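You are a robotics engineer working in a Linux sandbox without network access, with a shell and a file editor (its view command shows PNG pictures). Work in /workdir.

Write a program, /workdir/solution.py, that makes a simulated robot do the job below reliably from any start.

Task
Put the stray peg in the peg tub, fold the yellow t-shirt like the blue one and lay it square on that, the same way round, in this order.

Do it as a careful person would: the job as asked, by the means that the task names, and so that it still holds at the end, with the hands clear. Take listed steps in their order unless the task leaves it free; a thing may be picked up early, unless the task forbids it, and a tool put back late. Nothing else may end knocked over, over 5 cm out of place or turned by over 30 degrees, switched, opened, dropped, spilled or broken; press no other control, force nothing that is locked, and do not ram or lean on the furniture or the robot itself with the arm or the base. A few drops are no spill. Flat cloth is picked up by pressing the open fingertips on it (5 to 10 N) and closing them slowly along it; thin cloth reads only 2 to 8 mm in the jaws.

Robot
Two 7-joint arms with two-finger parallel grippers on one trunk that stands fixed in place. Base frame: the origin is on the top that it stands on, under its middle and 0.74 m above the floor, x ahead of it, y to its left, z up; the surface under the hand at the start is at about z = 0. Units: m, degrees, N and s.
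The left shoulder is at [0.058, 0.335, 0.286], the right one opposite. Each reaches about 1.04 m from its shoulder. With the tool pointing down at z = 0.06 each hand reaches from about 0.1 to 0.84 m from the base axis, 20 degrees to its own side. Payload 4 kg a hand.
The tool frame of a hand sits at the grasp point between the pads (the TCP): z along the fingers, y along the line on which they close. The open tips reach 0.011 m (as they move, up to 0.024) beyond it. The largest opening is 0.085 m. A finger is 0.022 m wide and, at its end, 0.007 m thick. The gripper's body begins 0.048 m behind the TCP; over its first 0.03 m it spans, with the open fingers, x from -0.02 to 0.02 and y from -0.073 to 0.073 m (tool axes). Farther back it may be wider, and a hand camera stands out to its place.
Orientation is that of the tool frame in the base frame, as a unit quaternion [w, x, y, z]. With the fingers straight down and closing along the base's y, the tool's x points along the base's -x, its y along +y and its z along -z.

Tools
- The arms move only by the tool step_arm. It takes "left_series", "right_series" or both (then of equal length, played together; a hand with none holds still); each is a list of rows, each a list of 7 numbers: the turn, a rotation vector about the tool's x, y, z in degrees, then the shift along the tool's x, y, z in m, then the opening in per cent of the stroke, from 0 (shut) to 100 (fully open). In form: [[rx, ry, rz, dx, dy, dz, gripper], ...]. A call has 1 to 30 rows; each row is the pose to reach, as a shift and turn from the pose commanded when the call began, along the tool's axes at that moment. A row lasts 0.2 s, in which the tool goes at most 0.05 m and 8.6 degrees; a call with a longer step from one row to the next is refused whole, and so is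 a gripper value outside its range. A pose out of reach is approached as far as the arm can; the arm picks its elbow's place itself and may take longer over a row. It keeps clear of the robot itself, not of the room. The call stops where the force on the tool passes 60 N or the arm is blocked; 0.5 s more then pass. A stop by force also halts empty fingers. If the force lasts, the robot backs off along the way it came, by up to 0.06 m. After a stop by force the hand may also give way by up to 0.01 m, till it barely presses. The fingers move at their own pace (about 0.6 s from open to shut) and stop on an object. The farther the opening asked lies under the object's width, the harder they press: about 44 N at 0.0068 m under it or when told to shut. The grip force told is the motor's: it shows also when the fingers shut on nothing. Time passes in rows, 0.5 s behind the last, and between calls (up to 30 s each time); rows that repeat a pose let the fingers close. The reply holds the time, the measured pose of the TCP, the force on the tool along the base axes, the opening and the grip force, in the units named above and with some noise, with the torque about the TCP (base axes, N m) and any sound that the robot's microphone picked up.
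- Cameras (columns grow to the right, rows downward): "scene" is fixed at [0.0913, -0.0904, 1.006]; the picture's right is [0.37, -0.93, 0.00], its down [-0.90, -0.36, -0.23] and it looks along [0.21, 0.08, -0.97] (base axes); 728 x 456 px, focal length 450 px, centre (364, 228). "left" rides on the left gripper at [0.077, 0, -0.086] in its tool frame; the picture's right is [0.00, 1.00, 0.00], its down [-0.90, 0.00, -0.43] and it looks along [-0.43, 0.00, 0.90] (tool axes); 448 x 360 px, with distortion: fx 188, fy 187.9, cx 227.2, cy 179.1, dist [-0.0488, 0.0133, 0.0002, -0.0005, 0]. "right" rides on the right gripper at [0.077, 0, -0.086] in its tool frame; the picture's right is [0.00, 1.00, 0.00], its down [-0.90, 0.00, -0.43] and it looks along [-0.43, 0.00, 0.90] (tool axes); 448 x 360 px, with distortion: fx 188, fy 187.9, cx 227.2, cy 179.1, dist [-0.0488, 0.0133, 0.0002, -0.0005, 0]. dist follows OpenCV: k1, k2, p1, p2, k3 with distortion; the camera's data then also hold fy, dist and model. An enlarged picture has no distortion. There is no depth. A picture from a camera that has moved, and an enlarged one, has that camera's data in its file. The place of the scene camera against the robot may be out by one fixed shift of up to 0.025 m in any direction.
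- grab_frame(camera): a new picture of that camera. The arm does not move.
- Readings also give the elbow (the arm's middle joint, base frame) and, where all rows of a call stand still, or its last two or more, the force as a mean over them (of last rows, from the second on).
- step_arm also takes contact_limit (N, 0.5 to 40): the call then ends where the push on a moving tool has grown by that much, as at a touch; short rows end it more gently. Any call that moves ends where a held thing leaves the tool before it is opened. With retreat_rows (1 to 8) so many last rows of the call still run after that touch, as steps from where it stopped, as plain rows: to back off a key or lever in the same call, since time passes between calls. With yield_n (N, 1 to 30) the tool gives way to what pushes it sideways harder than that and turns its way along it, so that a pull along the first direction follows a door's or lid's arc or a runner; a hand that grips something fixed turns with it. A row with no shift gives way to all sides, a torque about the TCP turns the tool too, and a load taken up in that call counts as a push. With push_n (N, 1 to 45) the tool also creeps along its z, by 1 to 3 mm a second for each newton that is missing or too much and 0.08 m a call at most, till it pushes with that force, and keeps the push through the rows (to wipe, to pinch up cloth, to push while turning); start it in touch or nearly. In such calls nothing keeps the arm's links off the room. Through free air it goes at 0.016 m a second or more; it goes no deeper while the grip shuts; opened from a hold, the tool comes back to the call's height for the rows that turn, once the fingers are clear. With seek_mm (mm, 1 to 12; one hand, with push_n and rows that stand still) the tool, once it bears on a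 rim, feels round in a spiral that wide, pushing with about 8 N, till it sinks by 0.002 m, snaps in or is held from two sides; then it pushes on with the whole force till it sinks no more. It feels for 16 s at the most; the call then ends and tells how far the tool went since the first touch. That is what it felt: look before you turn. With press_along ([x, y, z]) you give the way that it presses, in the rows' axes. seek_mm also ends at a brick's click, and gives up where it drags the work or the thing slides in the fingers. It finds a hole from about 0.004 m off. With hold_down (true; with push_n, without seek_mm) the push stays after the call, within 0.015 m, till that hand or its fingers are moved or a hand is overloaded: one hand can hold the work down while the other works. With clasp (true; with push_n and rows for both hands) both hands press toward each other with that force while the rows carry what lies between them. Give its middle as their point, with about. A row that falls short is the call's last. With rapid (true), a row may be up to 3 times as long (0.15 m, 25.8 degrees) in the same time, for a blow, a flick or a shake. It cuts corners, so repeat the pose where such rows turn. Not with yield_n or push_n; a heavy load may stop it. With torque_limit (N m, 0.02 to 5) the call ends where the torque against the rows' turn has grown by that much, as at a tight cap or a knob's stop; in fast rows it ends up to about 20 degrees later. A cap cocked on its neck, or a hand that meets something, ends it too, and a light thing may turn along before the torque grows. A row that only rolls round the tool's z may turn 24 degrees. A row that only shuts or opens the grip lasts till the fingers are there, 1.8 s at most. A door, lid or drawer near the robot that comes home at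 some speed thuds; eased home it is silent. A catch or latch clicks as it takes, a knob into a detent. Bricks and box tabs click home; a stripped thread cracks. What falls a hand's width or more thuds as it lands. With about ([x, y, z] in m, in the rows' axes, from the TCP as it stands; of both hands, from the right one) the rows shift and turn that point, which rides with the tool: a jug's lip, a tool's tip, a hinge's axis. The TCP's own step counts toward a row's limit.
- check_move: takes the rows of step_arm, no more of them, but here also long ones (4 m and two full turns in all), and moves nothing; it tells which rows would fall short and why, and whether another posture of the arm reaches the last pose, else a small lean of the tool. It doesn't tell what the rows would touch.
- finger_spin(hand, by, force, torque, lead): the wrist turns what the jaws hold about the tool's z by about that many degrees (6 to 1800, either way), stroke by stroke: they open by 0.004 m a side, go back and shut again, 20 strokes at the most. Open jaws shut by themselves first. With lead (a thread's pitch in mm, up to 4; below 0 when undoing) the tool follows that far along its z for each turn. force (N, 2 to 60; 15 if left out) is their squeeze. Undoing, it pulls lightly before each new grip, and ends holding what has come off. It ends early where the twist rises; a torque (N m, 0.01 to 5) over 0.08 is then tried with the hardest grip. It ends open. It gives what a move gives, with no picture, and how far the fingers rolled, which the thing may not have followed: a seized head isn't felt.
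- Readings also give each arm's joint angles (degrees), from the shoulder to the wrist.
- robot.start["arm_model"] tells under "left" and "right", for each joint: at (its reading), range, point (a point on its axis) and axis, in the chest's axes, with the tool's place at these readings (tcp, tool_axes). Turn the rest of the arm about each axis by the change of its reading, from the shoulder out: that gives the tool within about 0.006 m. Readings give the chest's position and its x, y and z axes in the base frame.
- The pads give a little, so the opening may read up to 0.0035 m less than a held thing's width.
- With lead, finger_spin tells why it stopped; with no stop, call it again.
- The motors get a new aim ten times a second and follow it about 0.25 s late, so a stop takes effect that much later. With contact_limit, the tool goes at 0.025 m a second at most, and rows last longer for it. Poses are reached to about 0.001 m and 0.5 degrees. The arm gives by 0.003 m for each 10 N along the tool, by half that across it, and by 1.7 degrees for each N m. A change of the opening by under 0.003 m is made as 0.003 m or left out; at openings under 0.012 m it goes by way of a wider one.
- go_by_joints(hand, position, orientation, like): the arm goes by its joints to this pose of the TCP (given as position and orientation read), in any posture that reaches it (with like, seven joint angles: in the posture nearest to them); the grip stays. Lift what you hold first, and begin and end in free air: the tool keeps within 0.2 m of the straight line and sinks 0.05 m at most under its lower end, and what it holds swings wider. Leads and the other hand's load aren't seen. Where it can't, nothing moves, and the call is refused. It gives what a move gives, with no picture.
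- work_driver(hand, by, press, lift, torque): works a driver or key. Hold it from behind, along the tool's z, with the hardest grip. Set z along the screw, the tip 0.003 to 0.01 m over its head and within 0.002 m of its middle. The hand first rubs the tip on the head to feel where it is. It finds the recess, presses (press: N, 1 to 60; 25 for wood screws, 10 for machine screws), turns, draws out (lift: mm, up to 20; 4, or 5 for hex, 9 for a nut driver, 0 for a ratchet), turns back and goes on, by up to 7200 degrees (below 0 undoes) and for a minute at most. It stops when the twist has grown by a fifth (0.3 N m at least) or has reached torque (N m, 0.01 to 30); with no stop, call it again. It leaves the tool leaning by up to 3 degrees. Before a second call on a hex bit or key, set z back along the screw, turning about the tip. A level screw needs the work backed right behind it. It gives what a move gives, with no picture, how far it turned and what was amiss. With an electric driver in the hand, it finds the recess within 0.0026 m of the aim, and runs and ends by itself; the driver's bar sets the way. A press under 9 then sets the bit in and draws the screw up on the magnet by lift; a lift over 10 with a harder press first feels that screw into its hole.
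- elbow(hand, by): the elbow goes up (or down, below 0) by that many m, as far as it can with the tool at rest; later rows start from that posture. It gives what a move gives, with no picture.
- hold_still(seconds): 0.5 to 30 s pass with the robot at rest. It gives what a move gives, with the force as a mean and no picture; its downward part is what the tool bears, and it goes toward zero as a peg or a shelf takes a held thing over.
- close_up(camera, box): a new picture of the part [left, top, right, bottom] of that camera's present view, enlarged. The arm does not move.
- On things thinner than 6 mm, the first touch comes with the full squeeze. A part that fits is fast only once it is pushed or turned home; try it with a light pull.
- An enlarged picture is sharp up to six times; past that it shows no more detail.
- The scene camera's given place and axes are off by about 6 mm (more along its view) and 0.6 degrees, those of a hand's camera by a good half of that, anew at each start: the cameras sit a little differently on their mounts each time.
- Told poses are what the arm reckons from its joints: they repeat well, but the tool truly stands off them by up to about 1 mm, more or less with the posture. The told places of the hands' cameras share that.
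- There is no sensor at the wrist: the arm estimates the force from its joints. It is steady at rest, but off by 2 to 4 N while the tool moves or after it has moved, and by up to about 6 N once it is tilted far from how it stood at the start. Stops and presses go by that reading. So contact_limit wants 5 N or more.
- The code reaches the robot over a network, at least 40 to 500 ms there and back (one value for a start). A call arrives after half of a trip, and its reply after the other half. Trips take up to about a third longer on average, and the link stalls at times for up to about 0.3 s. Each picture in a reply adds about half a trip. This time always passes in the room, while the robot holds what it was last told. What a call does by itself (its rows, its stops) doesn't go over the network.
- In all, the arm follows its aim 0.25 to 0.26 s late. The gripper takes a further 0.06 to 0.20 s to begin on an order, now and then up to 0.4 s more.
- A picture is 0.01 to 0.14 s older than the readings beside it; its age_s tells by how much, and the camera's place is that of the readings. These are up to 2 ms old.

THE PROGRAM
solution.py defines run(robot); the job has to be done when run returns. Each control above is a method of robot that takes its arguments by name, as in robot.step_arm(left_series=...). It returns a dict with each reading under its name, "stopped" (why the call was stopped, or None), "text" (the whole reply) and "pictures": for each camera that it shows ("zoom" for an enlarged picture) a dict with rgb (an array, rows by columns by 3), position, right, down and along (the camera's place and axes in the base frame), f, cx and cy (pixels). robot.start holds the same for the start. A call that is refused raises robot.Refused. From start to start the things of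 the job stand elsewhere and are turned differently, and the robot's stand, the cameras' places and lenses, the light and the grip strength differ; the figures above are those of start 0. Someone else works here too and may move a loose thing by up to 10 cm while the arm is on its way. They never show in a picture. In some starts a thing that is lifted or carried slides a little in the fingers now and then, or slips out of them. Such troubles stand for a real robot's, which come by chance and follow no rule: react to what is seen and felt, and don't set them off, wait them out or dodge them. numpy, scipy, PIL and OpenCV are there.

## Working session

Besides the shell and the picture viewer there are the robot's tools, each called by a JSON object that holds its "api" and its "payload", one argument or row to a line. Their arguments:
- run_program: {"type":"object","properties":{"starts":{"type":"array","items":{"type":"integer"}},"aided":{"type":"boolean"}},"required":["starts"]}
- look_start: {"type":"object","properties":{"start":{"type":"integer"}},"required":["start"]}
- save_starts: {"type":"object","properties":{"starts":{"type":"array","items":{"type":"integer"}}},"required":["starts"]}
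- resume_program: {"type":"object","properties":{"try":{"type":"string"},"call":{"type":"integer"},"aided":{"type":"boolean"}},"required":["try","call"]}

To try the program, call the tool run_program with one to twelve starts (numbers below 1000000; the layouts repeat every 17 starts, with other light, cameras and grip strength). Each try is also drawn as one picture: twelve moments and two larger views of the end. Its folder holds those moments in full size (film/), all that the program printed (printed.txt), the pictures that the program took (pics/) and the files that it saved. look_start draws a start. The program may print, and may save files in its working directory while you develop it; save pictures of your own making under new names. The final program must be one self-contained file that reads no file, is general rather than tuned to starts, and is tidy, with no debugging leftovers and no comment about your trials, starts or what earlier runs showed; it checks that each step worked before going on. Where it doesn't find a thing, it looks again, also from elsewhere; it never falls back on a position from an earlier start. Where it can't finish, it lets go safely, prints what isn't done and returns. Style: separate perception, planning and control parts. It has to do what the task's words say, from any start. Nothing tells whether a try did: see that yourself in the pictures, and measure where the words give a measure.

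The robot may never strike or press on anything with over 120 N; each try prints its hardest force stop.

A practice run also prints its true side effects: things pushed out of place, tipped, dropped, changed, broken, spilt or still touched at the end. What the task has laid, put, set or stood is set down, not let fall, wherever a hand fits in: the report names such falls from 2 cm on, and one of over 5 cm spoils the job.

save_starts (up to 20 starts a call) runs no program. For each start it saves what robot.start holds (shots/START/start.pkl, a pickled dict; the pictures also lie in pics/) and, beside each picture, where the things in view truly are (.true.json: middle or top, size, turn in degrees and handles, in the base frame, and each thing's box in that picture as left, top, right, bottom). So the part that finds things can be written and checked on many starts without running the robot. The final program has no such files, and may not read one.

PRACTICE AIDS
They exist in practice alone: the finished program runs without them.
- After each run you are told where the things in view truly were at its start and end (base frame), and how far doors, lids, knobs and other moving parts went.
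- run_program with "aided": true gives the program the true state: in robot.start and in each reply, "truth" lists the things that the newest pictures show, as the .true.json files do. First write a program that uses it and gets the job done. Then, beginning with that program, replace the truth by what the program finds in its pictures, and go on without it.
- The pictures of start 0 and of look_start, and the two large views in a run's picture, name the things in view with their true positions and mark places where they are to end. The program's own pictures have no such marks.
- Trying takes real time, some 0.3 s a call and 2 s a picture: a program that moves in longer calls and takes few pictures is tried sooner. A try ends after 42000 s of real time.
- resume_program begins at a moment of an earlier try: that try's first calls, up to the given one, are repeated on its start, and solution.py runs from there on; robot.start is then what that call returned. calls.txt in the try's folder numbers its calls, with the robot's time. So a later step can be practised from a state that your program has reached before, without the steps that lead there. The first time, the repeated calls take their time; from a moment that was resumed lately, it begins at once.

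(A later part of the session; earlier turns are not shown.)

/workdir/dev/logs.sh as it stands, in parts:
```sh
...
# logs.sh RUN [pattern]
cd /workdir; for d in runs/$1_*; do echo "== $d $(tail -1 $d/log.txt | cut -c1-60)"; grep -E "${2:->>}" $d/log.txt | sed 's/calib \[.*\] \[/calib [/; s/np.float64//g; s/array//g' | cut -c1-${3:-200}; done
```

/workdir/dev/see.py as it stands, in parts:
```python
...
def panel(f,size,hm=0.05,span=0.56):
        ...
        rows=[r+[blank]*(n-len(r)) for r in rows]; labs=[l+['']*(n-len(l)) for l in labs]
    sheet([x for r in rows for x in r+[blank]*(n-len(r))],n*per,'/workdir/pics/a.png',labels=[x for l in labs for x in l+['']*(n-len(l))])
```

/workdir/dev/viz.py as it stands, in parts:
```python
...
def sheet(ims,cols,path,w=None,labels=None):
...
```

{"api": "run_program", "payload": {
  "starts": [34,35,36,37,38,39,40,41,42,43,44,45],
  "aided": true
}}

```text
start 34: the program ran to its end; ended at 232 s after 135 calls; force stops 0; side effects: none; picture: runs/027_start34/film.png
truly, at the start (base frame, m): stray peg middle [0.174, -0.027, 0.005], turned 8.0 degrees; peg tub top [0.484, -0.132, 0.004], turned 73.0 degrees; yellow t-shirt middle [0.357, 0.125, 0.022], its own corners (two of the hem, then the upper outer ends) [[0.407, 0.113, 0.005], [0.387, 0.111, 0.002], [0.341, 0.191, 0.001], [0.409, 0.022, 0.001]], the middle of its top edge [0.296, 0.1, 0.002], 23% lying open; peg tub middle [0.484, -0.132, 0.02], turned 73.0 degrees; folded blue t-shirt middle [0.257, 0.454, 0.031], turned 88.0 degrees; folded green t-shirt middle [0.258, 0.465, 0.01], turned 86.0 degrees
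truly, at the end (base frame, m): stray peg middle [0.485, -0.134, 0.009], turned 73.0 degrees; peg tub top [0.484, -0.132, 0.004], turned 73.0 degrees; yellow t-shirt middle [0.38, 0.14, 0.009], its own corners (two of the hem, then the upper outer ends) [[0.2, 0.024, 0.003], [0.206, 0.094, 0.018], [0.481, 0.128, 0.018], [0.474, 0.209, 0.032]], the middle of its top edge [0.569, 0.202, 0.002], 47% lying open

start 35: the program ran to its end; ended at 200 s after 136 calls; force stops 0; side effects: none; picture: runs/027_start35/film.png
truly, at the start (base frame, m): stray peg middle [0.318, -0.033, 0.005], turned -45.0 degrees; peg tub top [0.473, -0.133, 0.004], turned 80.0 degrees; yellow t-shirt middle [0.33, 0.151, 0.022], its own corners (two of the hem, then the upper outer ends) [[0.383, 0.151, 0.005], [0.363, 0.145, 0.002], [0.3, 0.211, 0.001], [0.406, 0.063, 0.001]], the middle of its top edge [0.278, 0.112, 0.002], 23% lying open; peg tub middle [0.473, -0.133, 0.02], turned 80.0 degrees; folded blue t-shirt middle [0.307, 0.48, 0.031], turned 62.0 degrees; folded green t-shirt middle [0.314, 0.482, 0.01], turned 60.0 degrees
truly, at the end (base frame, m): stray peg middle [0.477, -0.126, 0.009], turned -98.0 degrees; peg tub top [0.473, -0.133, 0.004], turned 80.0 degrees; yellow t-shirt middle [0.353, 0.181, 0.01], its own corners (two of the hem, then the upper outer ends) [[0.116, 0.192, 0.009], [0.194, 0.278, 0.02], [0.452, 0.147, 0.011], [0.472, 0.165, 0.032]], the middle of its top edge [0.541, 0.13, 0.004], 47% lying open

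start 36: the program ran to its end; ended at 482 s after 273 calls; force stops 0; side effects: none; picture: runs/027_start36/film.png
truly, at the start (base frame, m): stray peg middle [0.154, -0.113, 0.005], turned -50.0 degrees; peg tub top [0.451, -0.191, 0.004], turned 109.0 degrees; yellow t-shirt middle [0.387, 0.171, 0.022], its own corners (two of the hem, then the upper outer ends) [[0.439, 0.171, 0.005], [0.419, 0.165, 0.002], [0.356, 0.232, 0.001], [0.461, 0.083, 0.001]], the middle of its top edge [0.334, 0.132, 0.002], 22% lying open; peg tub middle [0.451, -0.191, 0.02], turned 109.0 degrees; folded blue t-shirt middle [0.283, 0.395, 0.031], turned 105.0 degrees; folded green t-shirt middle [0.281, 0.397, 0.01], turned 102.0 degrees
truly, at the end (base frame, m): stray peg middle [0.459, -0.208, 0.009], turned -77.0 degrees; peg tub top [0.46, -0.218, 0.004], turned 99.0 degrees; yellow t-shirt middle [0.308, 0.406, 0.057], its own corners (two of the hem, then the upper outer ends) [[0.265, 0.309, 0.05], [0.214, 0.434, 0.05], [0.292, 0.339, 0.069], [0.275, 0.394, 0.047]], the middle of its top edge [0.213, 0.331, 0.043], 27% lying open

start 37: the program ran to its end; ended at 317 s after 182 calls; force stops 0; side effects: none; picture: runs/027_start37/film.png
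truly, at the start (base frame, m): stray peg middle [0.191, -0.005, 0.005], turned -140.0 degrees; peg tub top [0.424, -0.143, 0.004], turned 62.0 degrees; yellow t-shirt middle [0.331, 0.186, 0.022], its own corners (two of the hem, then the upper outer ends) [[0.381, 0.199, 0.005], [0.364, 0.188, 0.002], [0.286, 0.238, 0.001], [0.425, 0.119, 0.001]], the middle of its top edge [0.289, 0.136, 0.002], 23% lying open; peg tub middle [0.424, -0.143, 0.02], turned 62.0 degrees; folded blue t-shirt middle [0.363, 0.488, 0.031], turned 84.0 degrees; folded green t-shirt middle [0.366, 0.501, 0.01], turned 82.0 degrees
truly, at the end (base frame, m): stray peg middle [0.426, -0.143, 0.009], turned -119.0 degrees; peg tub top [0.424, -0.143, 0.004], turned 62.0 degrees; yellow t-shirt middle [0.327, 0.124, 0.004], its own corners (two of the hem, then the upper outer ends) [[0.23, -0.074, 0.02], [0.117, 0.201, 0.016], [0.339, 0.379, 0.005], [0.525, -0.021, 0.02]], the middle of its top edge [0.509, 0.201, 0.002], 88% lying open

start 38: the program ran to its end; ended at 201 s after 135 calls; force stops 0; side effects: none; picture: runs/027_start38/film.png
truly, at the start (base frame, m): stray peg middle [0.272, -0.082, 0.005], turned 164.0 degrees; peg tub top [0.491, -0.126, 0.004], turned 93.0 degrees; yellow t-shirt middle [0.312, 0.137, 0.022], its own corners (two of the hem, then the upper outer ends) [[0.364, 0.137, 0.005], [0.344, 0.131, 0.002], [0.283, 0.199, 0.001], [0.385, 0.048, 0.001]], the middle of its top edge [0.258, 0.1, 0.002], 23% lying open; peg tub middle [0.491, -0.126, 0.02], turned 93.0 degrees; folded blue t-shirt middle [0.266, 0.519, 0.031], turned 69.0 degrees; folded green t-shirt middle [0.271, 0.522, 0.01], turned 66.0 degrees
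truly, at the end (base frame, m): stray peg middle [0.491, -0.13, 0.009], turned 93.0 degrees; peg tub top [0.491, -0.126, 0.004], turned 93.0 degrees; yellow t-shirt middle [0.335, 0.199, 0.01], its own corners (two of the hem, then the upper outer ends) [[0.148, 0.136, 0.004], [0.175, 0.255, 0.012], [0.417, 0.182, 0.011], [0.42, 0.232, 0.03]], the middle of its top edge [0.531, 0.156, 0.002], 47% lying open

start 39: the program ran to its end; ended at 379 s after 197 calls; force stops 0; side effects: none; picture: runs/027_start39/film.png
truly, at the start (base frame, m): stray peg middle [0.254, -0.136, 0.005], turned -48.0 degrees; peg tub top [0.477, -0.192, 0.004], turned 79.0 degrees; yellow t-shirt middle [0.481, 0.109, 0.022], its own corners (two of the hem, then the upper outer ends) [[0.532, 0.1, 0.005], [0.512, 0.097, 0.002], [0.462, 0.174, 0.001], [0.54, 0.009, 0.001]], the middle of its top edge [0.422, 0.08, 0.002], 23% lying open; peg tub middle [0.477, -0.192, 0.02], turned 79.0 degrees
truly, at the end (base frame, m): stray peg middle [0.478, -0.193, 0.009], turned -102.0 degrees; peg tub top [0.477, -0.192, 0.004], turned 79.0 degrees; yellow t-shirt middle [0.404, 0.087, 0.005], its own corners (two of the hem, then the upper outer ends) [[0.247, -0.117, 0.007], [0.148, 0.147, 0.008], [0.496, 0.273, 0.014], [0.52, -0.057, 0.002]], the middle of its top edge [0.591, 0.144, 0.002], 88% lying open

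start 40: the program ran to its end; ended at 120 s after 76 calls; force stops 0; side effects: none; picture: runs/027_start40/film.png
truly, at the start (base frame, m): stray peg middle [0.223, -0.012, 0.005], turned 88.0 degrees; peg tub top [0.451, -0.142, 0.004], turned 42.0 degrees; yellow t-shirt middle [0.434, 0.157, 0.022], its own corners (two of the hem, then the upper outer ends) [[0.48, 0.181, 0.005], [0.466, 0.167, 0.002], [0.379, 0.197, 0.001], [0.541, 0.114, 0.001]], the middle of its top edge [0.405, 0.098, 0.002], 23% lying open; peg tub middle [0.451, -0.142, 0.02], turned 42.0 degrees
truly, at the end (base frame, m): stray peg middle [0.45, -0.143, 0.009], turned 43.0 degrees; peg tub top [0.451, -0.142, 0.004], turned 42.0 degrees; yellow t-shirt middle [0.434, 0.157, 0.022], its own corners (two of the hem, then the upper outer ends) [[0.48, 0.181, 0.005], [0.466, 0.167, 0.002], [0.379, 0.197, 0.001], [0.541, 0.114, 0.001]], the middle of its top edge [0.405, 0.098, 0.002], 23% lying open

start 41: the program ran to its end; ended at 110 s after 80 calls; force stops 0; side effects: none; picture: runs/027_start41/film.png
truly, at the start (base frame, m): stray peg middle [0.114, -0.088, 0.005], turned -159.0 degrees; peg tub top [0.327, -0.102, 0.004], turned 55.0 degrees; yellow t-shirt middle [0.331, 0.202, 0.022], its own corners (two of the hem, then the upper outer ends) [[0.382, 0.216, 0.005], [0.364, 0.204, 0.002], [0.286, 0.253, 0.001], [0.427, 0.137, 0.001]], the middle of its top edge [0.291, 0.151, 0.002], 23% lying open; peg tub middle [0.327, -0.102, 0.02], turned 55.0 degrees; folded blue t-shirt middle [0.313, 0.511, 0.031], turned 87.0 degrees; folded green t-shirt middle [0.314, 0.523, 0.01], turned 84.0 degrees
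truly, at the end (base frame, m): stray peg middle [0.331, -0.099, 0.009], turned -125.0 degrees; peg tub top [0.327, -0.102, 0.004], turned 55.0 degrees; yellow t-shirt middle [0.331, 0.202, 0.022], its own corners (two of the hem, then the upper outer ends) [[0.382, 0.216, 0.005], [0.364, 0.204, 0.002], [0.286, 0.253, 0.001], [0.427, 0.137, 0.001]], the middle of its top edge [0.291, 0.151, 0.002], 23% lying open

start 42: the program ran to its end; ended at 350 s after 198 calls; force stops 0; side effects: none; picture: runs/027_start42/film.png
truly, at the start (base frame, m): stray peg middle [0.335, -0.024, 0.005], turned 78.0 degrees; peg tub top [0.469, -0.197, 0.004], turned 91.0 degrees; yellow t-shirt middle [0.465, 0.144, 0.022], its own corners (two of the hem, then the upper outer ends) [[0.512, 0.167, 0.005], [0.497, 0.153, 0.002], [0.412, 0.186, 0.001], [0.57, 0.097, 0.001]], the middle of its top edge [0.434, 0.087, 0.002], 23% lying open; peg tub middle [0.469, -0.197, 0.02], turned 91.0 degrees; folded blue t-shirt middle [0.4, 0.362, 0.031], turned 84.0 degrees; folded green t-shirt middle [0.402, 0.376, 0.01], turned 81.0 degrees
truly, at the end (base frame, m): stray peg middle [0.467, -0.206, 0.009], turned 91.0 degrees; peg tub top [0.464, -0.202, 0.004], turned 92.0 degrees; yellow t-shirt middle [0.468, 0.097, 0.008], its own corners (two of the hem, then the upper outer ends) [[0.244, 0.016, 0.018], [0.273, 0.131, 0.016], [0.576, 0.115, 0.013], [0.579, 0.144, 0.019]], the middle of its top edge [0.647, 0.094, -0.021], 48% lying open

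start 43: the program ran to its end; ended at 114 s after 77 calls; force stops 0; side effects: none; picture: runs/027_start43/film.png
truly, at the start (base frame, m): stray peg middle [0.228, -0.028, 0.005], turned 23.0 degrees; peg tub top [0.472, -0.08, 0.004], turned 55.0 degrees; yellow t-shirt middle [0.365, 0.178, 0.022], its own corners (two of the hem, then the upper outer ends) [[0.417, 0.178, 0.005], [0.397, 0.172, 0.002], [0.336, 0.24, 0.001], [0.438, 0.089, 0.001]], the middle of its top edge [0.311, 0.141, 0.002], 23% lying open; peg tub middle [0.472, -0.08, 0.02], turned 55.0 degrees; folded blue t-shirt middle [0.31, 0.526, 0.031], turned 75.0 degrees; folded green t-shirt middle [0.314, 0.534, 0.01], turned 72.0 degrees
truly, at the end (base frame, m): stray peg middle [0.473, -0.082, 0.009], turned 56.0 degrees; peg tub top [0.472, -0.08, 0.004], turned 55.0 degrees; yellow t-shirt middle [0.365, 0.178, 0.022], its own corners (two of the hem, then the upper outer ends) [[0.417, 0.178, 0.005], [0.397, 0.172, 0.002], [0.336, 0.24, 0.001], [0.438, 0.089, 0.001]], the middle of its top edge [0.311, 0.141, 0.002], 23% lying open

start 44: the program ran to its end; ended at 400 s after 219 calls; force stops 0; side effects: none; picture: runs/027_start44/film.png
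truly, at the start (base frame, m): stray peg middle [0.327, -0.015, 0.005], turned 157.0 degrees; peg tub top [0.473, -0.218, 0.004], turned 59.0 degrees; yellow t-shirt middle [0.465, 0.177, 0.022], its own corners (two of the hem, then the upper outer ends) [[0.515, 0.192, 0.005], [0.498, 0.18, 0.002], [0.419, 0.227, 0.001], [0.562, 0.114, 0.001]], the middle of its top edge [0.425, 0.125, 0.002], 23% lying open; peg tub middle [0.473, -0.218, 0.02], turned 59.0 degrees; folded blue t-shirt middle [0.316, 0.416, 0.031], turned 84.0 degrees; folded green t-shirt middle [0.319, 0.43, 0.01], turned 81.0 degrees
truly, at the end (base frame, m): stray peg middle [0.476, -0.214, 0.009], turned -121.0 degrees; peg tub top [0.473, -0.218, 0.004], turned 59.0 degrees; yellow t-shirt middle [0.407, 0.088, 0.01], its own corners (two of the hem, then the upper outer ends) [[0.212, -0.006, 0.007], [0.259, 0.121, 0.036], [0.533, 0.096, 0.016], [0.492, 0.109, 0.042]], the middle of its top edge [0.596, 0.138, 0.002], 48% lying open

start 45: the program ran to its end; ended at 354 s after 198 calls; force stops 0; side effects: none; picture: runs/027_start45/film.png
truly, at the start (base frame, m): stray peg middle [0.104, -0.005, 0.005], turned -100.0 degrees; peg tub top [0.346, -0.098, 0.004], turned -102.0 degrees; yellow t-shirt middle [0.315, 0.165, 0.022], its own corners (two of the hem, then the upper outer ends) [[0.367, 0.159, 0.005], [0.347, 0.155, 0.002], [0.292, 0.229, 0.001], [0.381, 0.069, 0.001]], the middle of its top edge [0.259, 0.132, 0.002], 23% lying open; peg tub middle [0.346, -0.098, 0.02], turned -102.0 degrees; folded blue t-shirt middle [0.324, 0.46, 0.031], turned 118.0 degrees; folded green t-shirt middle [0.322, 0.471, 0.01], turned 116.0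 degrees
truly, at the end (base frame, m): stray peg middle [0.349, -0.099, 0.009], turned -105.0 degrees; peg tub top [0.355, -0.1, 0.004], turned -102.0 degrees; yellow t-shirt middle [0.36, 0.195, 0.004], its own corners (two of the hem, then the upper outer ends) [[0.177, 0.011, 0.002], [0.153, 0.316, 0.022], [0.453, 0.414, 0.004], [0.526, 0.061, 0.001]], the middle of its top edge [0.545, 0.223, -0.011], 89% lying open
```

```bash
cd /workdir && for d in runs/027_*; do echo "== $d"; grep -E 'HELD|MISSED|>>|check|FAIL|RESULT|STRIP|PACKET|FINAL|PILE|PLAN|cut' $d/log.txt | sed -E 's/PLAN ([a-z]+) .* (-?[0-9]+) ([0-9.]+)$/\1(\2,\3)/; s/HELD span ([0-9.]+).*/\1/; s/np.float64//g; s/array//g; s/\.0([],])/\1/g; s/PILE.*/PILE/' | cut -c1-230 | tr '\n' ' '; echo; done
```

```text
== runs/027_start34
corners(-61,0.22) MISSED ['left'] 0.201 corners(56,0.08) 0.452 corners(32,0.21) 0.469 hem(0,0.0) 0.309 PILE move(0,0.26) move(0,0.32) move(0,0.39) RESULT False 
== runs/027_start35
corners(-75,0.37) 0.187   cut [[0.09, 0.07], [0.44, 0.26]] corners(80,0.45) 0.361   check: right hand would fall short: row 7 (row 7: the arm would meet the robot's body; short by 0.021 m and 0.0 degrees; no clear posture reaches the last pose from here; it does with the tool turned by [-12 corners(-31,0.82) 0.324 hem(17,0.81) 0.308 PILE move(0,0.24) move(0,0.32) move(0,0.63) RESULT False 
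== runs/027_start36
corners(-74,0.36) 0.204 corners(-78,0.8) 0.439 corners(-15,0.18) 0.409 corners(49,0.41) 0.496 corners(-73,0.29) 0.371 corners(-61,0.23) 0.357 sleeves(-113,1.84) 0.498 corners(-68,0.22) 0.365 hem(83,0.85) 0.302 PILE move(0,0.2) move(0,0.3) move(0,0.44) move(0,0.33) STRIP [-0.413  0.002] [[71, -85], [74, -87], [83, -87], [87, -86], [87, -84], [88, -83], [87, -73], [81, -92]] move(0,1.31) PACKET [-0.227 -0.007] [[86, -98], [92, -93], [98, -85], [112, -79], [107, -72]] PILE move(0,0.73) FINAL [-0.121  0.122] [[112, -73], [110, -86], [105, -99], [105, -106], [93, -54]] RESULT True 
== runs/027_start37
corners(51,0.09) 0.418 hem(-64,0.73) 0.319 corners(-32,1.52) 0.348 corners(-82,0.58) 0.290 corners(5,0.08) 0.460 corners(-64,1.4) 0.473 corners(-62,0.82) 0.425 corners(-68,1.35) 0.419 corners(53,0.23) 0.482 hem(10,0.0) 0.317 FAILURE the shirt could not be spread flat 
== runs/027_start38
corners(-74,0.35) MISSED ['left'] 0.209 corners(32,0.01) 0.322 hem(14,0.71) 0.313 PILE move(0,0.24) move(0,0.31) move(0,0.72) move(0,0.41) STRIP [-0.434  0.004] [[70, -66], [76, -75], [78, -78], [82, -80], [84, -81], [86, -81], [85, -82], [79, -103]]   check: left hand would fall short: row 6 (row 6: the arm would meet the robot's body; short by 0.015 m and 0.0 degrees; no clear posture reaches the last pose from here; it does with the tool turned by [12.0   check: left hand would fall short: row 7 (row 7: the arm would meet the robot's body; short by 0.029 m and 0.0 degrees; no clear posture reaches the last pose from here; it does with the tool turned by [7,   check: left hand would fall short: row 7 (row 7: the arm would meet the robot's body; short by 0.026 m and 0.0 degrees; no clear posture reaches the last pose from here; it does with the tool turned by [8,   check: left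 hand would fall short: row 6 (row 6: the arm would meet the robot's body; short by 0.015 m and 0.0 degrees; no clear posture reaches the last pose from here; it does with the tool turned by [12.0 RESULT False 
== runs/027_start39
corners(-65,0.15) MISSED ['left'] 0.201 corners(-47,0.08) 0.300 hem(87,0.6) 0.271 corners(82,0.38) 0.373 hem(93,0.8) 0.323 sleeves(-19,0.05) 0.447 corners(78,0.5) 0.348 sleeves(91,0.64) 0.490 corners(-66,0.85) 0.369 hem(-78,0.31) 0.309 FAILURE the shirt could not be spread flat 
== runs/027_start40
    >> ['right hand out of reach, approached as far as the arm can: row 5 (row 5: the arm would meet the other arm; short by 0.036 m and 7.0 degrees)'] [[81.5, 54.8, -17.4, 64.1, 6.2, 99.3, -17.7], [-41.7, 12.9, -21.8, 72.1, 4.7,      >> ['right hand out of reach, approached as far as the arm can: row 5 (row 5: the arm would meet the other arm; short by 0.044 m and 9.0 degrees)'] [[82.7, 55.2, -20.6, 63.8, 10.6, 99.7, -20.5]]     >> ['right hand out of reach, approached as far as the arm can: row 1 (row 1: the arm would meet the other arm; short by 0.083 m and 0.0 degrees)'] [[82.8, 55.3, -20.6, 63.6, 10.5, 99.8, -20.5]]     >> ['right hand out of reach, approached as far as the arm can: row 5 (row 5: the arm would meet the other arm; short by 0.044 m and 9.0 degrees)'] [[82.3, 55.2, -21.2, 63.9, 10.6, 99.5, -20.2]]     >> ['right hand out of reach, approached as far as the arm can: row 1 (row 1: the arm would meet the other arm; short by 0.083 m and 0.0 degrees)'] [[82.2, 55.1, -21.2, 63.9, 10.6, 99.4, -20.2]]     >> ['right hand out of reach, approached as far as the arm can: row 5 (row 5: the arm would meet the other arm; short by 0.04 m and 8.0 degrees)'] [[78.8, 54.9, -20.6, 65.6, 7, 99.7, -20.6], [-6.4, 12, 25.5, 73.1, -5.4, 96.2,      >> ['right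 hand out of reach, approached as far as the arm can: row 5 (row 5: the arm would meet the other arm; short by 0.043 m and 9.0 degrees)'] [[78.4, 55.2, -24.6, 64.8, 10.6, 99.3, -22.5], [-6.7, 11.7, 24.7, 73.3, -4.9,  FAILURE the peg could not be put in the tub 
== runs/027_start41
    >> ["right hand out of reach, approached as far as the arm can: row 11 (row 11: the arm would meet the robot's body; short by 0.02 m and 12.0 degrees)"] [[111.3, -0.7, -4.5, 129.6, 21.6, 51, 83.8], [11.7, 7.3, 38.6, 78.1, -4.6     >> ["right hand out of reach, approached as far as the arm can: row 11 (row 11: the arm would meet the robot's body; short by 0.02 m and 12.0 degrees)"] [[105.3, -1, -10.3, 129.4, 21.5, 51.1, 83.3], [13, 6.9, 39.1, 78.6, -4, 9     >> ["right hand out of reach, approached as far as the arm can: row 11 (row 11: the arm would meet the robot's body; short by 0.025 m and 15.0 degrees)"] [[103.8, -0.5, -10.3, 128.1, 20.2, 52.5, 83.7], [13.8, 7.1, 41.1, 78.6,      >> ["right hand out of reach, approached as far as the arm can: row 11 (row 11: the arm would meet the robot's body; short by 0.025 m and 15.0 degrees)"] [[110.6, -0.1, -6.2, 128.7, 22.4, 53, 78.2], [14.7, 7.2, 41.8, 78.3, -4.     >> ["right hand out of reach, approached as far as the arm can: row 11 (row 11: the arm would meet the robot's body; short by 0.023 m and 14.0 degrees)"] [[97.2, 0.5, -20.7, 128.8, 23.3, 52.8, 79.3], [15.4, 7.4, 42.6, 78.4, -4 FAILURE the peg could not be put in the tub 
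== runs/027_start42
corners(41,0.02) 0.201 corners(85,0.82) 0.499 corners(-4,0.07) 0.402 hem(-88,1.87) 0.330 sleeves(4,0.0) 0.500 turn(12,0.0) 0.321 hem(89,0.68) 0.315 hem(1,0.56) 0.336 PILE move(0,0.26) move(0,0.32) move(0,0.32) RESULT False 
== runs/027_start43
    >> ["right hand out of reach, approached as far as the arm can: row 11 (row 11: the arm would meet the robot's body; short by 0.019 m and 12.0 degrees)"] [[103.5, -0.3, -13.2, 129.8, 22, 50.8, 83.1], [-4.9, 6.6, 18.5, 77.8, -2     >> ["right hand out of reach, approached as far as the arm can: row 11 (row 11: the arm would meet the robot's body; short by 0.018 m and 11.0 degrees)"] [[103, 0.9, -16.1, 128.6, 22.4, 53.5, 82.2], [-5.3, 6.6, 17.7, 77.9, -1.     >> ['right hand out of reach, approached as far as the arm can: row 5 (row 5: the arm would meet the other arm; short by 0.044 m and 9.0 degrees)'] [[88.8, 52.7, -4.3, 65.1, -0.5, 98.5, -13.1], [-10.5, 11.8, 20, 72.9, -4.1, 96     >> ["right hand out of reach, approached as far as the arm can: row 11 (row 11: the arm would meet the robot's body; short by 0.02 m and 12.0 degrees)"] [[112.3, -0.9, -3.5, 129.6, 21.6, 51.3, 80.9], [-5.5, 6.6, 17.3, 77.9, -1     >> ["right hand out of reach, approached as far as the arm can: row 11 (row 11: the arm would meet the robot's body; short by 0.02 m and 12.0 degrees)"] [[87.8, 1.4, -31.3, 128.2, 23.2, 53.6, 81.8], [-6.3, 6.5, 17, 77.8, -2.1, FAILURE the peg could not be put in the tub 
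== runs/027_start44
corners(49,0.05) MISSED ['left', 'right'] 0.314 corners(-35,0.15) 0.518 corners(-78,1.93) MISSED ['left'] 0.399 corners(42,0.12) 0.506 corners(47,0.2) 0.517 hem(-12,0.0) 0.311 hem(-13,1.37) 0.321 sleeves(0,0.0) 0.443 hem(-4,0.0) 0.328 PILE move(0,0.25) move(0,0.3) move(0,0.39) RESULT False 
== runs/027_start45
    >> ['right hand out of reach, approached as far as the arm can: row 5 (row 5: the arm would meet the other arm; short by 0.048 m and 10.0 degrees)'] [[81.2, 54.8, -20.9, 64.8, 9.3, 100.1, -20.1]] corners(-68,0.32) 0.210 corners(58,0.09) 0.469 corners(40,0.47) 0.496 hem(5,0.04) 0.311 sleeves(-5,0.0) 0.421 corners(84,0.57) 0.340 hem(-95,2.76) 0.304 sleeves(7,0.0) 0.486 turn(14,0.0) 0.317 hem(88,0.55) 0.311 FAILURE the shirt could not be spread flat 
```

```bash
cd /workdir/dev; python3 - <<'E'
from see import *
sel={34:(-2,),35:(-2,),38:(-3,),42:(-2,),44:(-2,),36:(-5,)}
fs=[f for s,(k,) in sel.items() for f in sorted(glob.glob(f'/workdir/runs/027_start{s}/look*.pkl'))[k:]]
ps=[panel(f,280) for f in fs]
sheet([p[0] for p in ps],6,'/workdir/pics/a.png',labels=[f.split('start')[1].replace('/look','.')[:-4] for f in fs])
E
for s in 34 42; do tail -9 ../runs/027_start$s/log.txt | cut -c1-200 | grep -v TRUTH; done
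```

```text
  [219.0 1558s] | l [0.42  0.5   0.421] s0 l[0. 0.] d[-0.  0.  1.] g85.3 F[-0.3, 1.3, 1.1] e0.36 | r [0.189 0.206 0.082] s19 l[0. 0.] d[ 1. -2. -2.] g44.9 F[0.8, -0.3, -1.6] e-0.04
  [222.9 1595s] | r [0.19  0.207 0.028] s19 l[0. 0.] d[ 3. -1.  2.] g4.1 F[0.2, -0.9, 6.2] e-0.02
  [224.7 1616s] | r [0.216 0.128 0.037] s19 l[0. 0.] d[ 2. -2. -0.] g4.1 F[-0.6, 0.0, 0.3] e-0.06
  [226.8 1636s] | r [0.219 0.117 0.099] s19 l[0. 0.] d[ 1. -2. -1.] g22.1 F[0.4, 1.0, -0.7] e-0.10
RESULT False
  [227.7 1640s] | r [0.219 0.118 0.169] s19 l[0. 0.] d[ 0. -1. -1.] g22.1 F[0.1, -0.3, -2.3] e-0.13
  [231.4 1642s] | l [0.359 0.451 0.481] s0 l[0. 0.] d[-1.  1.  1.] g85.3 F[1.0, 1.3, -0.5] e0.34 | r [0.281 0.15  0.479] s0 l[8. 6.] d[ 1. -0. -1.] g85.3 F[0.3, -1.2, -2.3] e-0.15
done
  [340.8 2215s] | l [0.276 0.143 0.038] s1 l[-4.  4.] d[-1. -3.  1.] g3.2 F[-0.9, 1.3, 0.2] e0.19
  [343.0 2229s] | l [0.276 0.131 0.101] s1 l[-4.  4.] d[-1. -2.  1.] g22.4 F[1.0, 1.9, 1.1] e0.23
RESULT False
  [344.0 2230s] | l [0.276 0.132 0.171] s1 l[-4.  4.] d[-1. -2.  1.] g22.4 F[-0.3, 0.6, -1.2] e0.27
  [346.8 2232s] | l [0.36  0.449 0.479] s0 l[0. 0.] d[-0. -1. -1.] g85.2 F[0.7, 0.2, -0.6] e0.33 | r [0.279 0.151 0.479] s0 l[8. 6.] d[-1.  1. -1.] g85.2 F[-0.5, 0.9, -0.4] e-0.15
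  straighten left [5.4, 2.1, 29.3, 72.9, -1.2, 105.3, 23.6] [-20.0, 2.6, 2.2, 72.1, -0.2, 105.3, 22.1]
  [349.2 2233s] | l [0.36 0.45 0.48] s-0 l[ 0. -0.] d[0. 0. 0.] g85.2 F[-0.6, 1.2, 0.2] e0.34
done
```

View /workdir/pics/a.png

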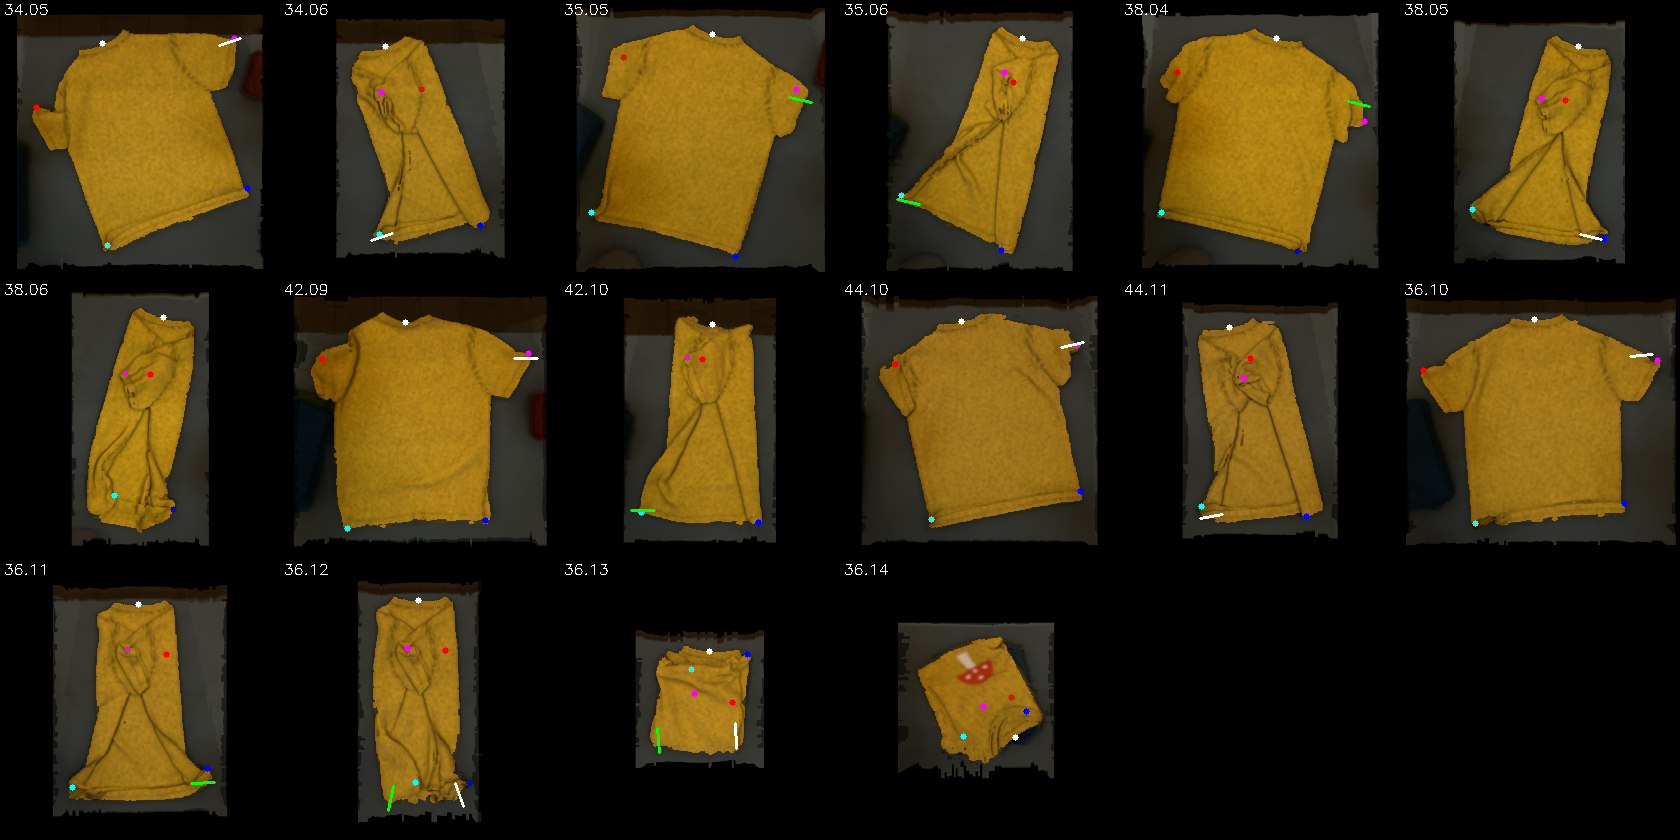

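View /workdir/runs/027_start36/film.png

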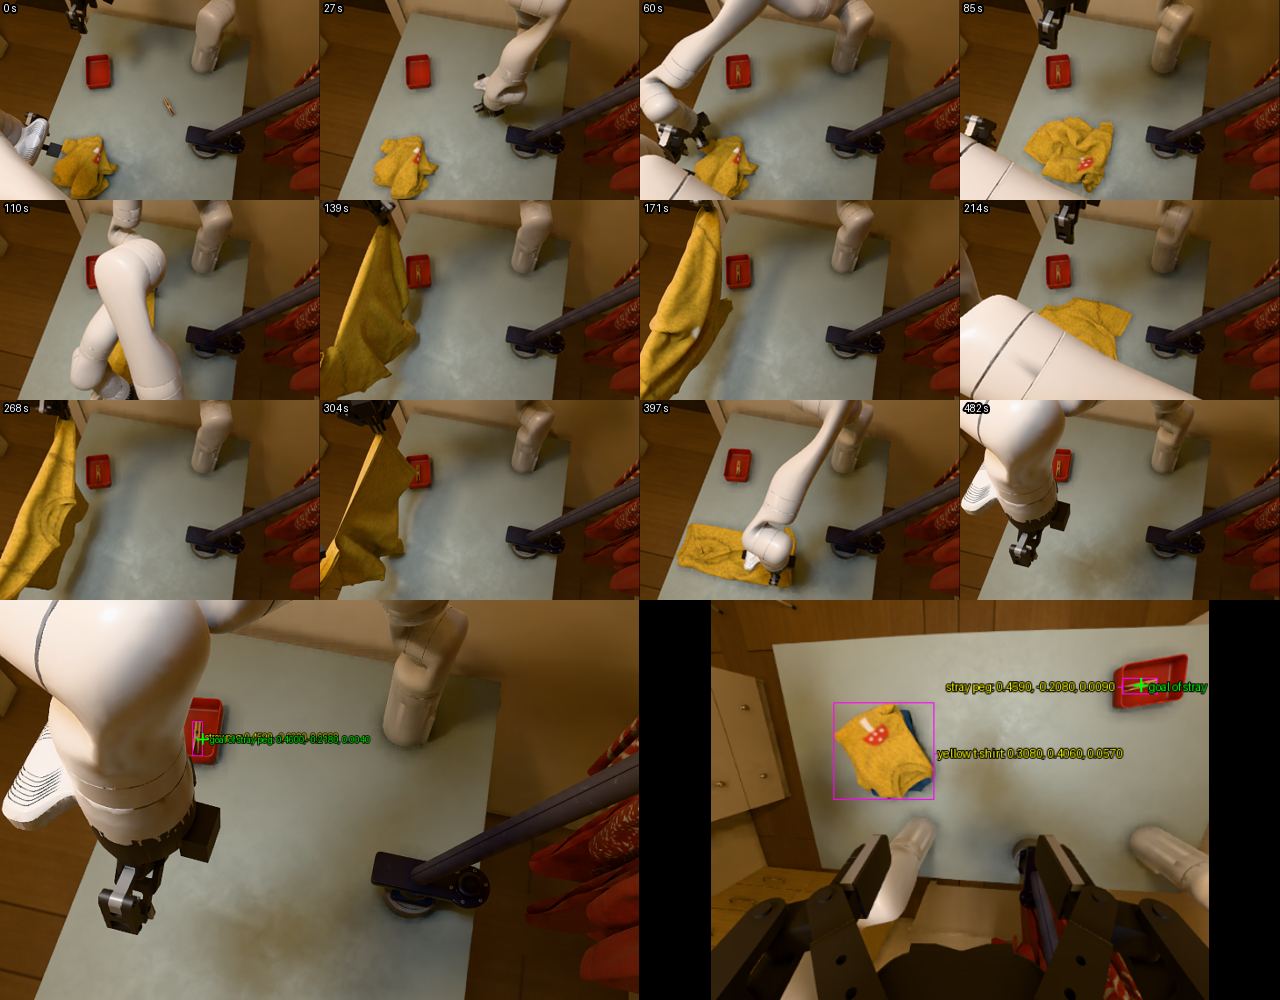

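```bash
cd /workdir/dev; python3 - <<'E'
from see import *
fs=sorted(glob.glob(f'/workdir/runs/027_start36/look*.pkl'))[-3:]
ps=[panel(f,400,span=0.45 if k==0 else 0.32,hm=0.06 if k<2 else 0.09) for k,f in enumerate(fs)]
sheet([p[0] for p in ps]+[p[1] for p in ps],3,'/workdir/pics/a.png')
E
grep -A100 STRIP ../runs/027_start36/log.txt | grep -v -E 'straighten|g85.*g85|TRUTH' | cut -c1-230
```

```text
STRIP [-0.413  0.002] [[71.0, -85.0], [74.0, -87.0], [83.0, -87.0], [87.0, -86.0], [87.0, -84.0], [88.0, -83.0], [87.0, -73.0], [81.0, -92.0]]
PLAN move {'left': ([0.168, 0.165], 78, [0.0, 18.0]), 'right': ([0.175, 0.028], -72, [-6.0, 24.0])} 0 1.31
  [420.2 2392s] | l [0.169 0.15  0.079] s78 l[ 0. 18.] d[ 1.  4. -1.] g50.4 F[1.6, -0.7, 1.2] e0.14 | r [0.179 0.    0.079] s-72 l[-6. 24.] d[-2. -4.  1.] g50.4 F[1.7, 0.2, 1.3] e-0.26
  [427.8 2464s] | l [0.169 0.168 0.03 ] s78 l[ 0. 18.] d[1. 3. 4.] g7.6 F[1.0, -2.8, 18.1] e0.09 | r [0.174 0.026 0.029] s-72 l[-6. 24.] d[-1. -3.  3.] g3.6 F[1.4, -0.4, 5.3] e-0.22
  [433.5 2516s] | l [0.51  0.196 0.055] s78 l[0. 0.] d[ 1.  5. -0.] g4.8 F[-0.8, -1.1, 0.4] e0.22 | r [0.515 0.05  0.054] s-72 l[0. 0.] d[-2. -4. -1.] g3.6 F[2.1, -0.2, 0.7] e-0.04
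  [435.6 2533s] | l [0.519 0.198 0.117] s78 l[0. 0.] d[ 0.  6. -0.] g22.0 F[-0.3, -0.7, -0.3] e0.23 | r [0.526 0.051 0.115] s-72 l[0. 0.] d[-1. -3. -2.] g22.4 F[0.8, -0.4, 0.5] e-0.06
  [436.4 2539s] | l [0.519 0.196 0.171] s78 l[0. 0.] d[1. 5. 1.] g22.0 F[-1.0, -0.2, -1.0] e0.24 | r [0.526 0.051 0.169] s-72 l[0. 0.] d[-1. -3. -1.] g22.4 F[0.3, -0.4, -0.6] e-0.07
  [441.7 2542s] | l [0.4  0.27 0.48] s-0 l[2. 0.] d[0. 0. 0.] g85.2 F[0.1, -1.8, -0.2] e0.33
  [443.8 2543s] | r [ 0.4  -0.03  0.46] s0 l[2. 0.] d[0. 0. 0.] g85.2 F[1.5, 0.8, -1.5] e-0.24
LOOK 13 area 0.035 open 0.25 floor [-0.0017 -0.0138  0.0019]
PACKET [-0.227 -0.007] [[86.0, -98.0], [92.0, -93.0], [98.0, -85.0], [112.0, -79.0], [107.0, -72.0]]
PILE Box(origin=array([0.28456159, 0.39445908]), angle=np.float64(15.592811584472656), size=array([0.22115243, 0.18187509]), top=np.float64(0.033161974209075955))
PLAN move {'left': ([0.373, 0.21], 93, [0.0, 6.0]), 'right': ([0.382, 0.055], -87, [-1.0, 9.0])} 0 0.73
  [453.1 2554s] | l [0.374 0.202 0.085] s93 l[0. 6.] d[ 1. -2.  2.] g50.4 F[-0.3, -0.7, 0.6] e0.18 | r [0.383 0.046 0.083] s-87 l[-1.  9.] d[1. 1. 0.] g50.4 F[-0.4, -0.1, 0.5] e-0.14
  [457.1 2604s] | l [0.377 0.207 0.032] s93 l[0. 6.] d[ 4. -3.  6.] g8.4 F[2.9, -2.3, 12.2] e0.17 | r [0.386 0.058 0.032] s-87 l[-1.  9.] d[5. 3. 6.] g8.8 F[2.7, 0.2, 9.9] e-0.12
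  [463.7 2677s] | l [0.18  0.457 0.238] s106 l[-21.  -6.] d[-0. -2. -0.] g8.0 F[-1.0, -1.6, 0.9] e0.33 | r [0.224 0.31  0.238] s-74 l[-19.   6.] d[2. 1. 0.] g8.0 F[-0.3, 0.1, 0.2] e-0.01
  [466.2 2709s] | l [0.332 0.498 0.072] s106 l[-21.  -6.] d[-1. -3.  3.] g8.8 F[-6.0, -1.9, 10.9] e0.35 | r [0.375 0.353 0.077] s-74 l[-12.  18.] d[0. 2. 8.] g8.4 F[-3.6, -2.2, 9.7] e0.00
  [469.9 2757s] | l [0.345 0.502 0.13 ] s106 l[-21.  -6.] d[ 0. -2. -1.] g22.4 F[-0.1, -0.1, 0.6] e0.34 | r [0.388 0.354 0.13 ] s-74 l[-12.  18.] d[ 2. -1. -1.] g22.0 F[1.3, -0.6, -0.4] e-0.00
  [470.8 2760s] | l [0.344 0.503 0.169] s106 l[-21.  -6.] d[-0. -1. -1.] g22.4 F[-1.0, -0.8, -0.6] e0.33 | r [0.387 0.353 0.166] s-74 l[-12.  22.] d[ 1. -1. -4.] g22.0 F[0.6, -0.7, -1.6] e-0.02
  [476.8 2763s] | l [0.34 0.45 0.48] s-0 l[ 0. -0.] d[0. 0. 0.] g85.2 F[-0.7, -2.3, 0.4] e0.34
LOOK 14 area 0.040 open 0.27 floor [-0.0017 -0.0138  0.0019]
FINAL [-0.121  0.122] [[112.0, -73.0], [110.0, -86.0], [105.0, -99.0], [105.0, -106.0], [93.0, -54.0]]
RESULT True
  [481.3 2767s] | l [0.36 0.45 0.48] s-0 l[ 0. -0.] d[0. 0. 0.] g85.2 F[-0.8, -1.5, 1.2] e0.34
done
```

View /workdir/pics/a.png

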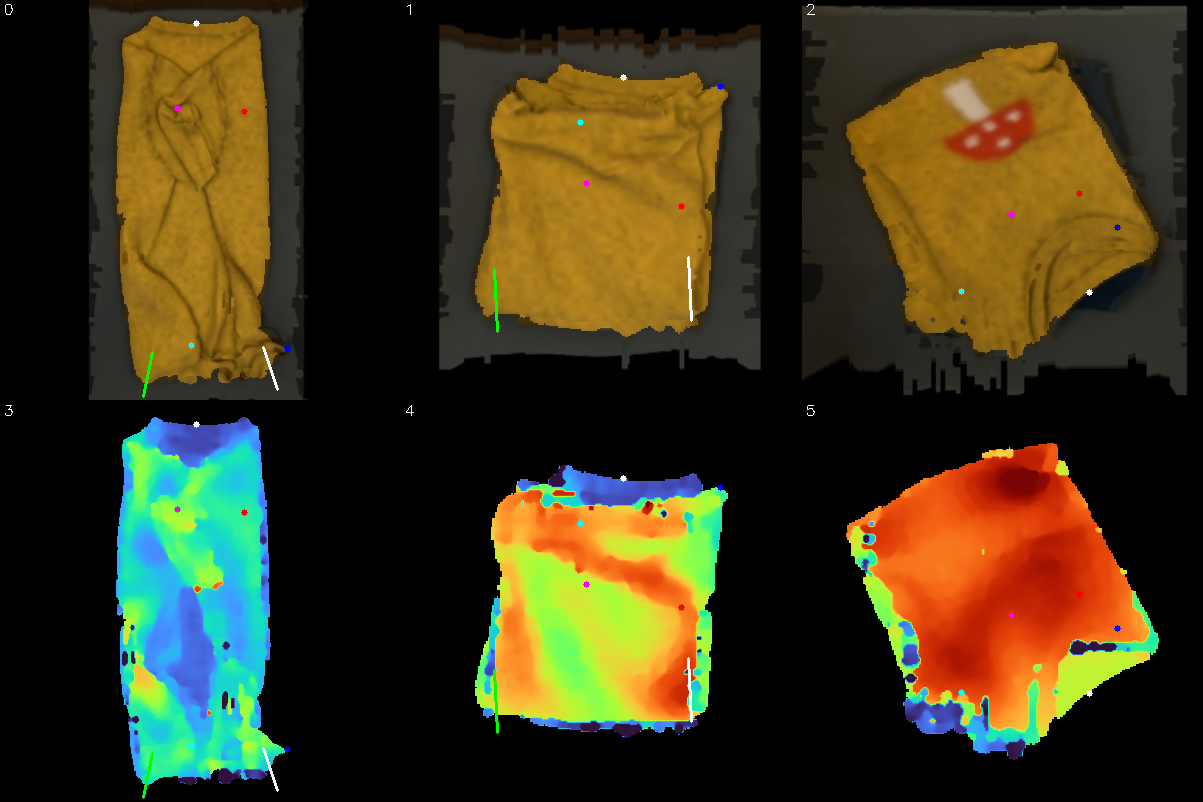

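```bash
cd /workdir/dev; for s in 40 41 43; do echo == $s; grep -E '^peg|cand|^tub|layout' ../runs/027_start$s/log.txt | sed 's/np.float64//g; s/array//g' | sed -E 's/([0-9]\.[0-9]{3})[0-9]+/\1/g' | cut -c1-150 | head -16; done; python3 see.py 027:37,39,45 2 10 183
```

```text
== 40
layout Layout(table=Box(origin=([0.264, 0.12  ]), angle=0.0, size=([0.729, 1.2  ]), top=0.0), tub=Box(origin=([ 0.450, -0.139]), angle=(42.510), size=
   cand 0.07 [0.043 0.3  ] [0.088 0.029] 0.1 0.98 0.68 0.0
   cand 0.07 [ 0.223 -0.011] [0.074 0.018] 0.19 1.0 1.0 0.19
   cand 0.1 [ 0.223 -0.01 ] [0.072 0.018] 0.2 1.0 1.0 0.2
   cand 0.1 [0.014 0.015] [0.058 0.017] 0.21 0.94 0.81 0.14
   cand 0.13 [ 0.223 -0.01 ] [0.069 0.016] 0.21 1.0 1.0 0.19
peg Box(origin=([ 0.222 , -0.010]), angle=88.354, size=([0.072, 0.017]), top=0.01) Pose(p=([ 0.222 , -0.010,  0.026     ]), side=(88.354), lean=([ 0.,
   cand 0.07 [ 0.222 -0.012] [0.076 0.018] 0.18 1.0 0.92 0.17
   cand 0.1 [ 0.222 -0.012] [0.073 0.017] 0.19 1.0 0.92 0.18
   cand 0.13 [ 0.222 -0.009] [0.067 0.015] 0.2 1.0 0.92 0.18
tub Box(origin=([ 0.450, -0.141]), angle=(42.108), size=([0.134, 0.094]), top=0.04)
   cand 0.07 [0.043 0.296] [0.082 0.024] 0.1 0.98 0.49 0.02
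   cand 0.07 [ 0.067 -0.293] [0.063 0.022] 0.09 1.0 0.25 0.02
   cand 0.13 [0.014 0.014] [0.059 0.016] 0.22 0.85 0.56 0.11
peg Box(origin=([0.014, 0.014]), angle=86.261, size=([0.059, 0.016]), top=0.01) Pose(p=([0.014, 0.014, 0.026     ]), side=(86.261), lean=([ -4., -48.]
   cand 0.1 [-0.07   0.145] [0.06  0.014] 0.21 0.8 0.13 0.07
== 41
layout Layout(table=Box(origin=([0.191 , 0.166]), angle=0.0, size=([0.582, 1.203]), top=0.0), tub=Box(origin=([ 0.326, -0.099]), angle=(55.304), size=
   cand 0.07 [ 0.113 -0.088] [0.073 0.019] 0.18 1.0 1.0 0.18
   cand 0.1 [ 0.112 -0.089] [0.07  0.017] 0.19 1.0 1.0 0.18
   cand 0.13 [ 0.112 -0.089] [0.067 0.016] 0.19 1.0 1.0 0.18
peg Box(origin=([ 0.111, -0.088]), angle=-158.737, size=([0.067, 0.016]), top=0.01) Pose(p=([ 0.111, -0.088,  0.026     ]), side=(21.262), lean=([-12.
   cand 0.07 [ 0.112 -0.09 ] [0.076 0.019] 0.19 1.0 0.88 0.17
   cand 0.1 [ 0.111 -0.09 ] [0.072 0.018] 0.2 1.0 0.88 0.19
   cand 0.13 [ 0.11 -0.09] [0.068 0.016] 0.2 1.0 0.87 0.19
tub Box(origin=([ 0.327, -0.100]), angle=(54.293), size=([0.134, 0.093]), top=0.04)
   cand 0.1 [ 0.01  -0.034] [0.081 0.021] 0.2 0.99 0.81 0.17
   cand 0.13 [ 0.009 -0.042] [0.066 0.019] 0.23 0.89 0.65 0.14
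peg Box(origin=([ 0.009, -0.034]), angle=86.398, size=([0.081, 0.020]), top=0.01) Pose(p=([ 0.009, -0.034,  0.026     ]), side=(266.398), lean=([18., 
   cand 0.1 [ 0.011 -0.034] [0.081 0.022] 0.22 0.9 0.68 0.12
   cand 0.13 [ 0.011 -0.034] [0.081 0.021] 0.25 0.89 0.65 0.13
peg Box(origin=([ 0.010, -0.034]), angle=86.025, size=([0.081, 0.021]), top=0.01) Pose(p=([ 0.010, -0.034,  0.026  ]), side=(266.025), lean=([18., 12.
   cand 0.1 [ 0.011 -0.035] [0.08  0.021] 0.19 0.93 0.72 0.14
== 43
layout Layout(table=Box(origin=([0.240, 0.12  ]), angle=0.0, size=([0.681, 1.2  ]), top=0.0), tub=Box(origin=([ 0.470 , -0.079]), angle=(56.309), size
   cand 0.07 [ 0.23  -0.028] [0.071 0.019] 0.17 1.0 1.0 0.17
   cand 0.1 [ 0.23  -0.028] [0.07  0.017] 0.18 1.0 1.0 0.18
peg Box(origin=([ 0.230, -0.027]), angle=-156.704, size=([0.069, 0.017]), top=0.01) Pose(p=([ 0.230, -0.027,  0.026     ]), side=(23.295), lean=([-4.,
   cand 0.07 [ 0.228 -0.028] [0.074 0.017] 0.17 1.0 0.71 0.15
   cand 0.1 [ 0.229 -0.028] [0.069 0.016] 0.18 1.0 0.69 0.15
   cand 0.13 [ 0.229 -0.028] [0.068 0.014] 0.18 1.0 0.68 0.15
tub Box(origin=([ 0.471, -0.080]), angle=(55.304), size=([0.132, 0.092]), top=0.04)
   cand 0.1 [0.011 0.018] [0.063 0.021] 0.17 0.89 0.51 0.08
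   cand 0.13 [0.01  0.019] [0.058 0.02 ] 0.18 0.88 0.47 0.09
   cand 0.07 [ 0.01  -0.032] [0.089 0.02 ] 0.16 1.0 0.84 0.12
   cand 0.1 [ 0.009 -0.035] [0.083 0.017] 0.19 0.99 0.77 0.15
   cand 0.13 [ 0.008 -0.047] [0.058 0.015] 0.22 0.9 0.58 0.12
peg Box(origin=([ 0.008, -0.035 ]), angle=86.400, size=([0.082 , 0.017]), top=0.01) Pose(p=([ 0.008, -0.035 ,  0.026     ]), side=(266.400), lean=([18
   cand 0.07 [ 0.011 -0.035] [0.082 0.022] 0.14 1.0 0.87 0.1
   cand 0.1 [ 0.007 -0.047] [0.058 0.014] 0.21 0.91 0.5 0.12
```

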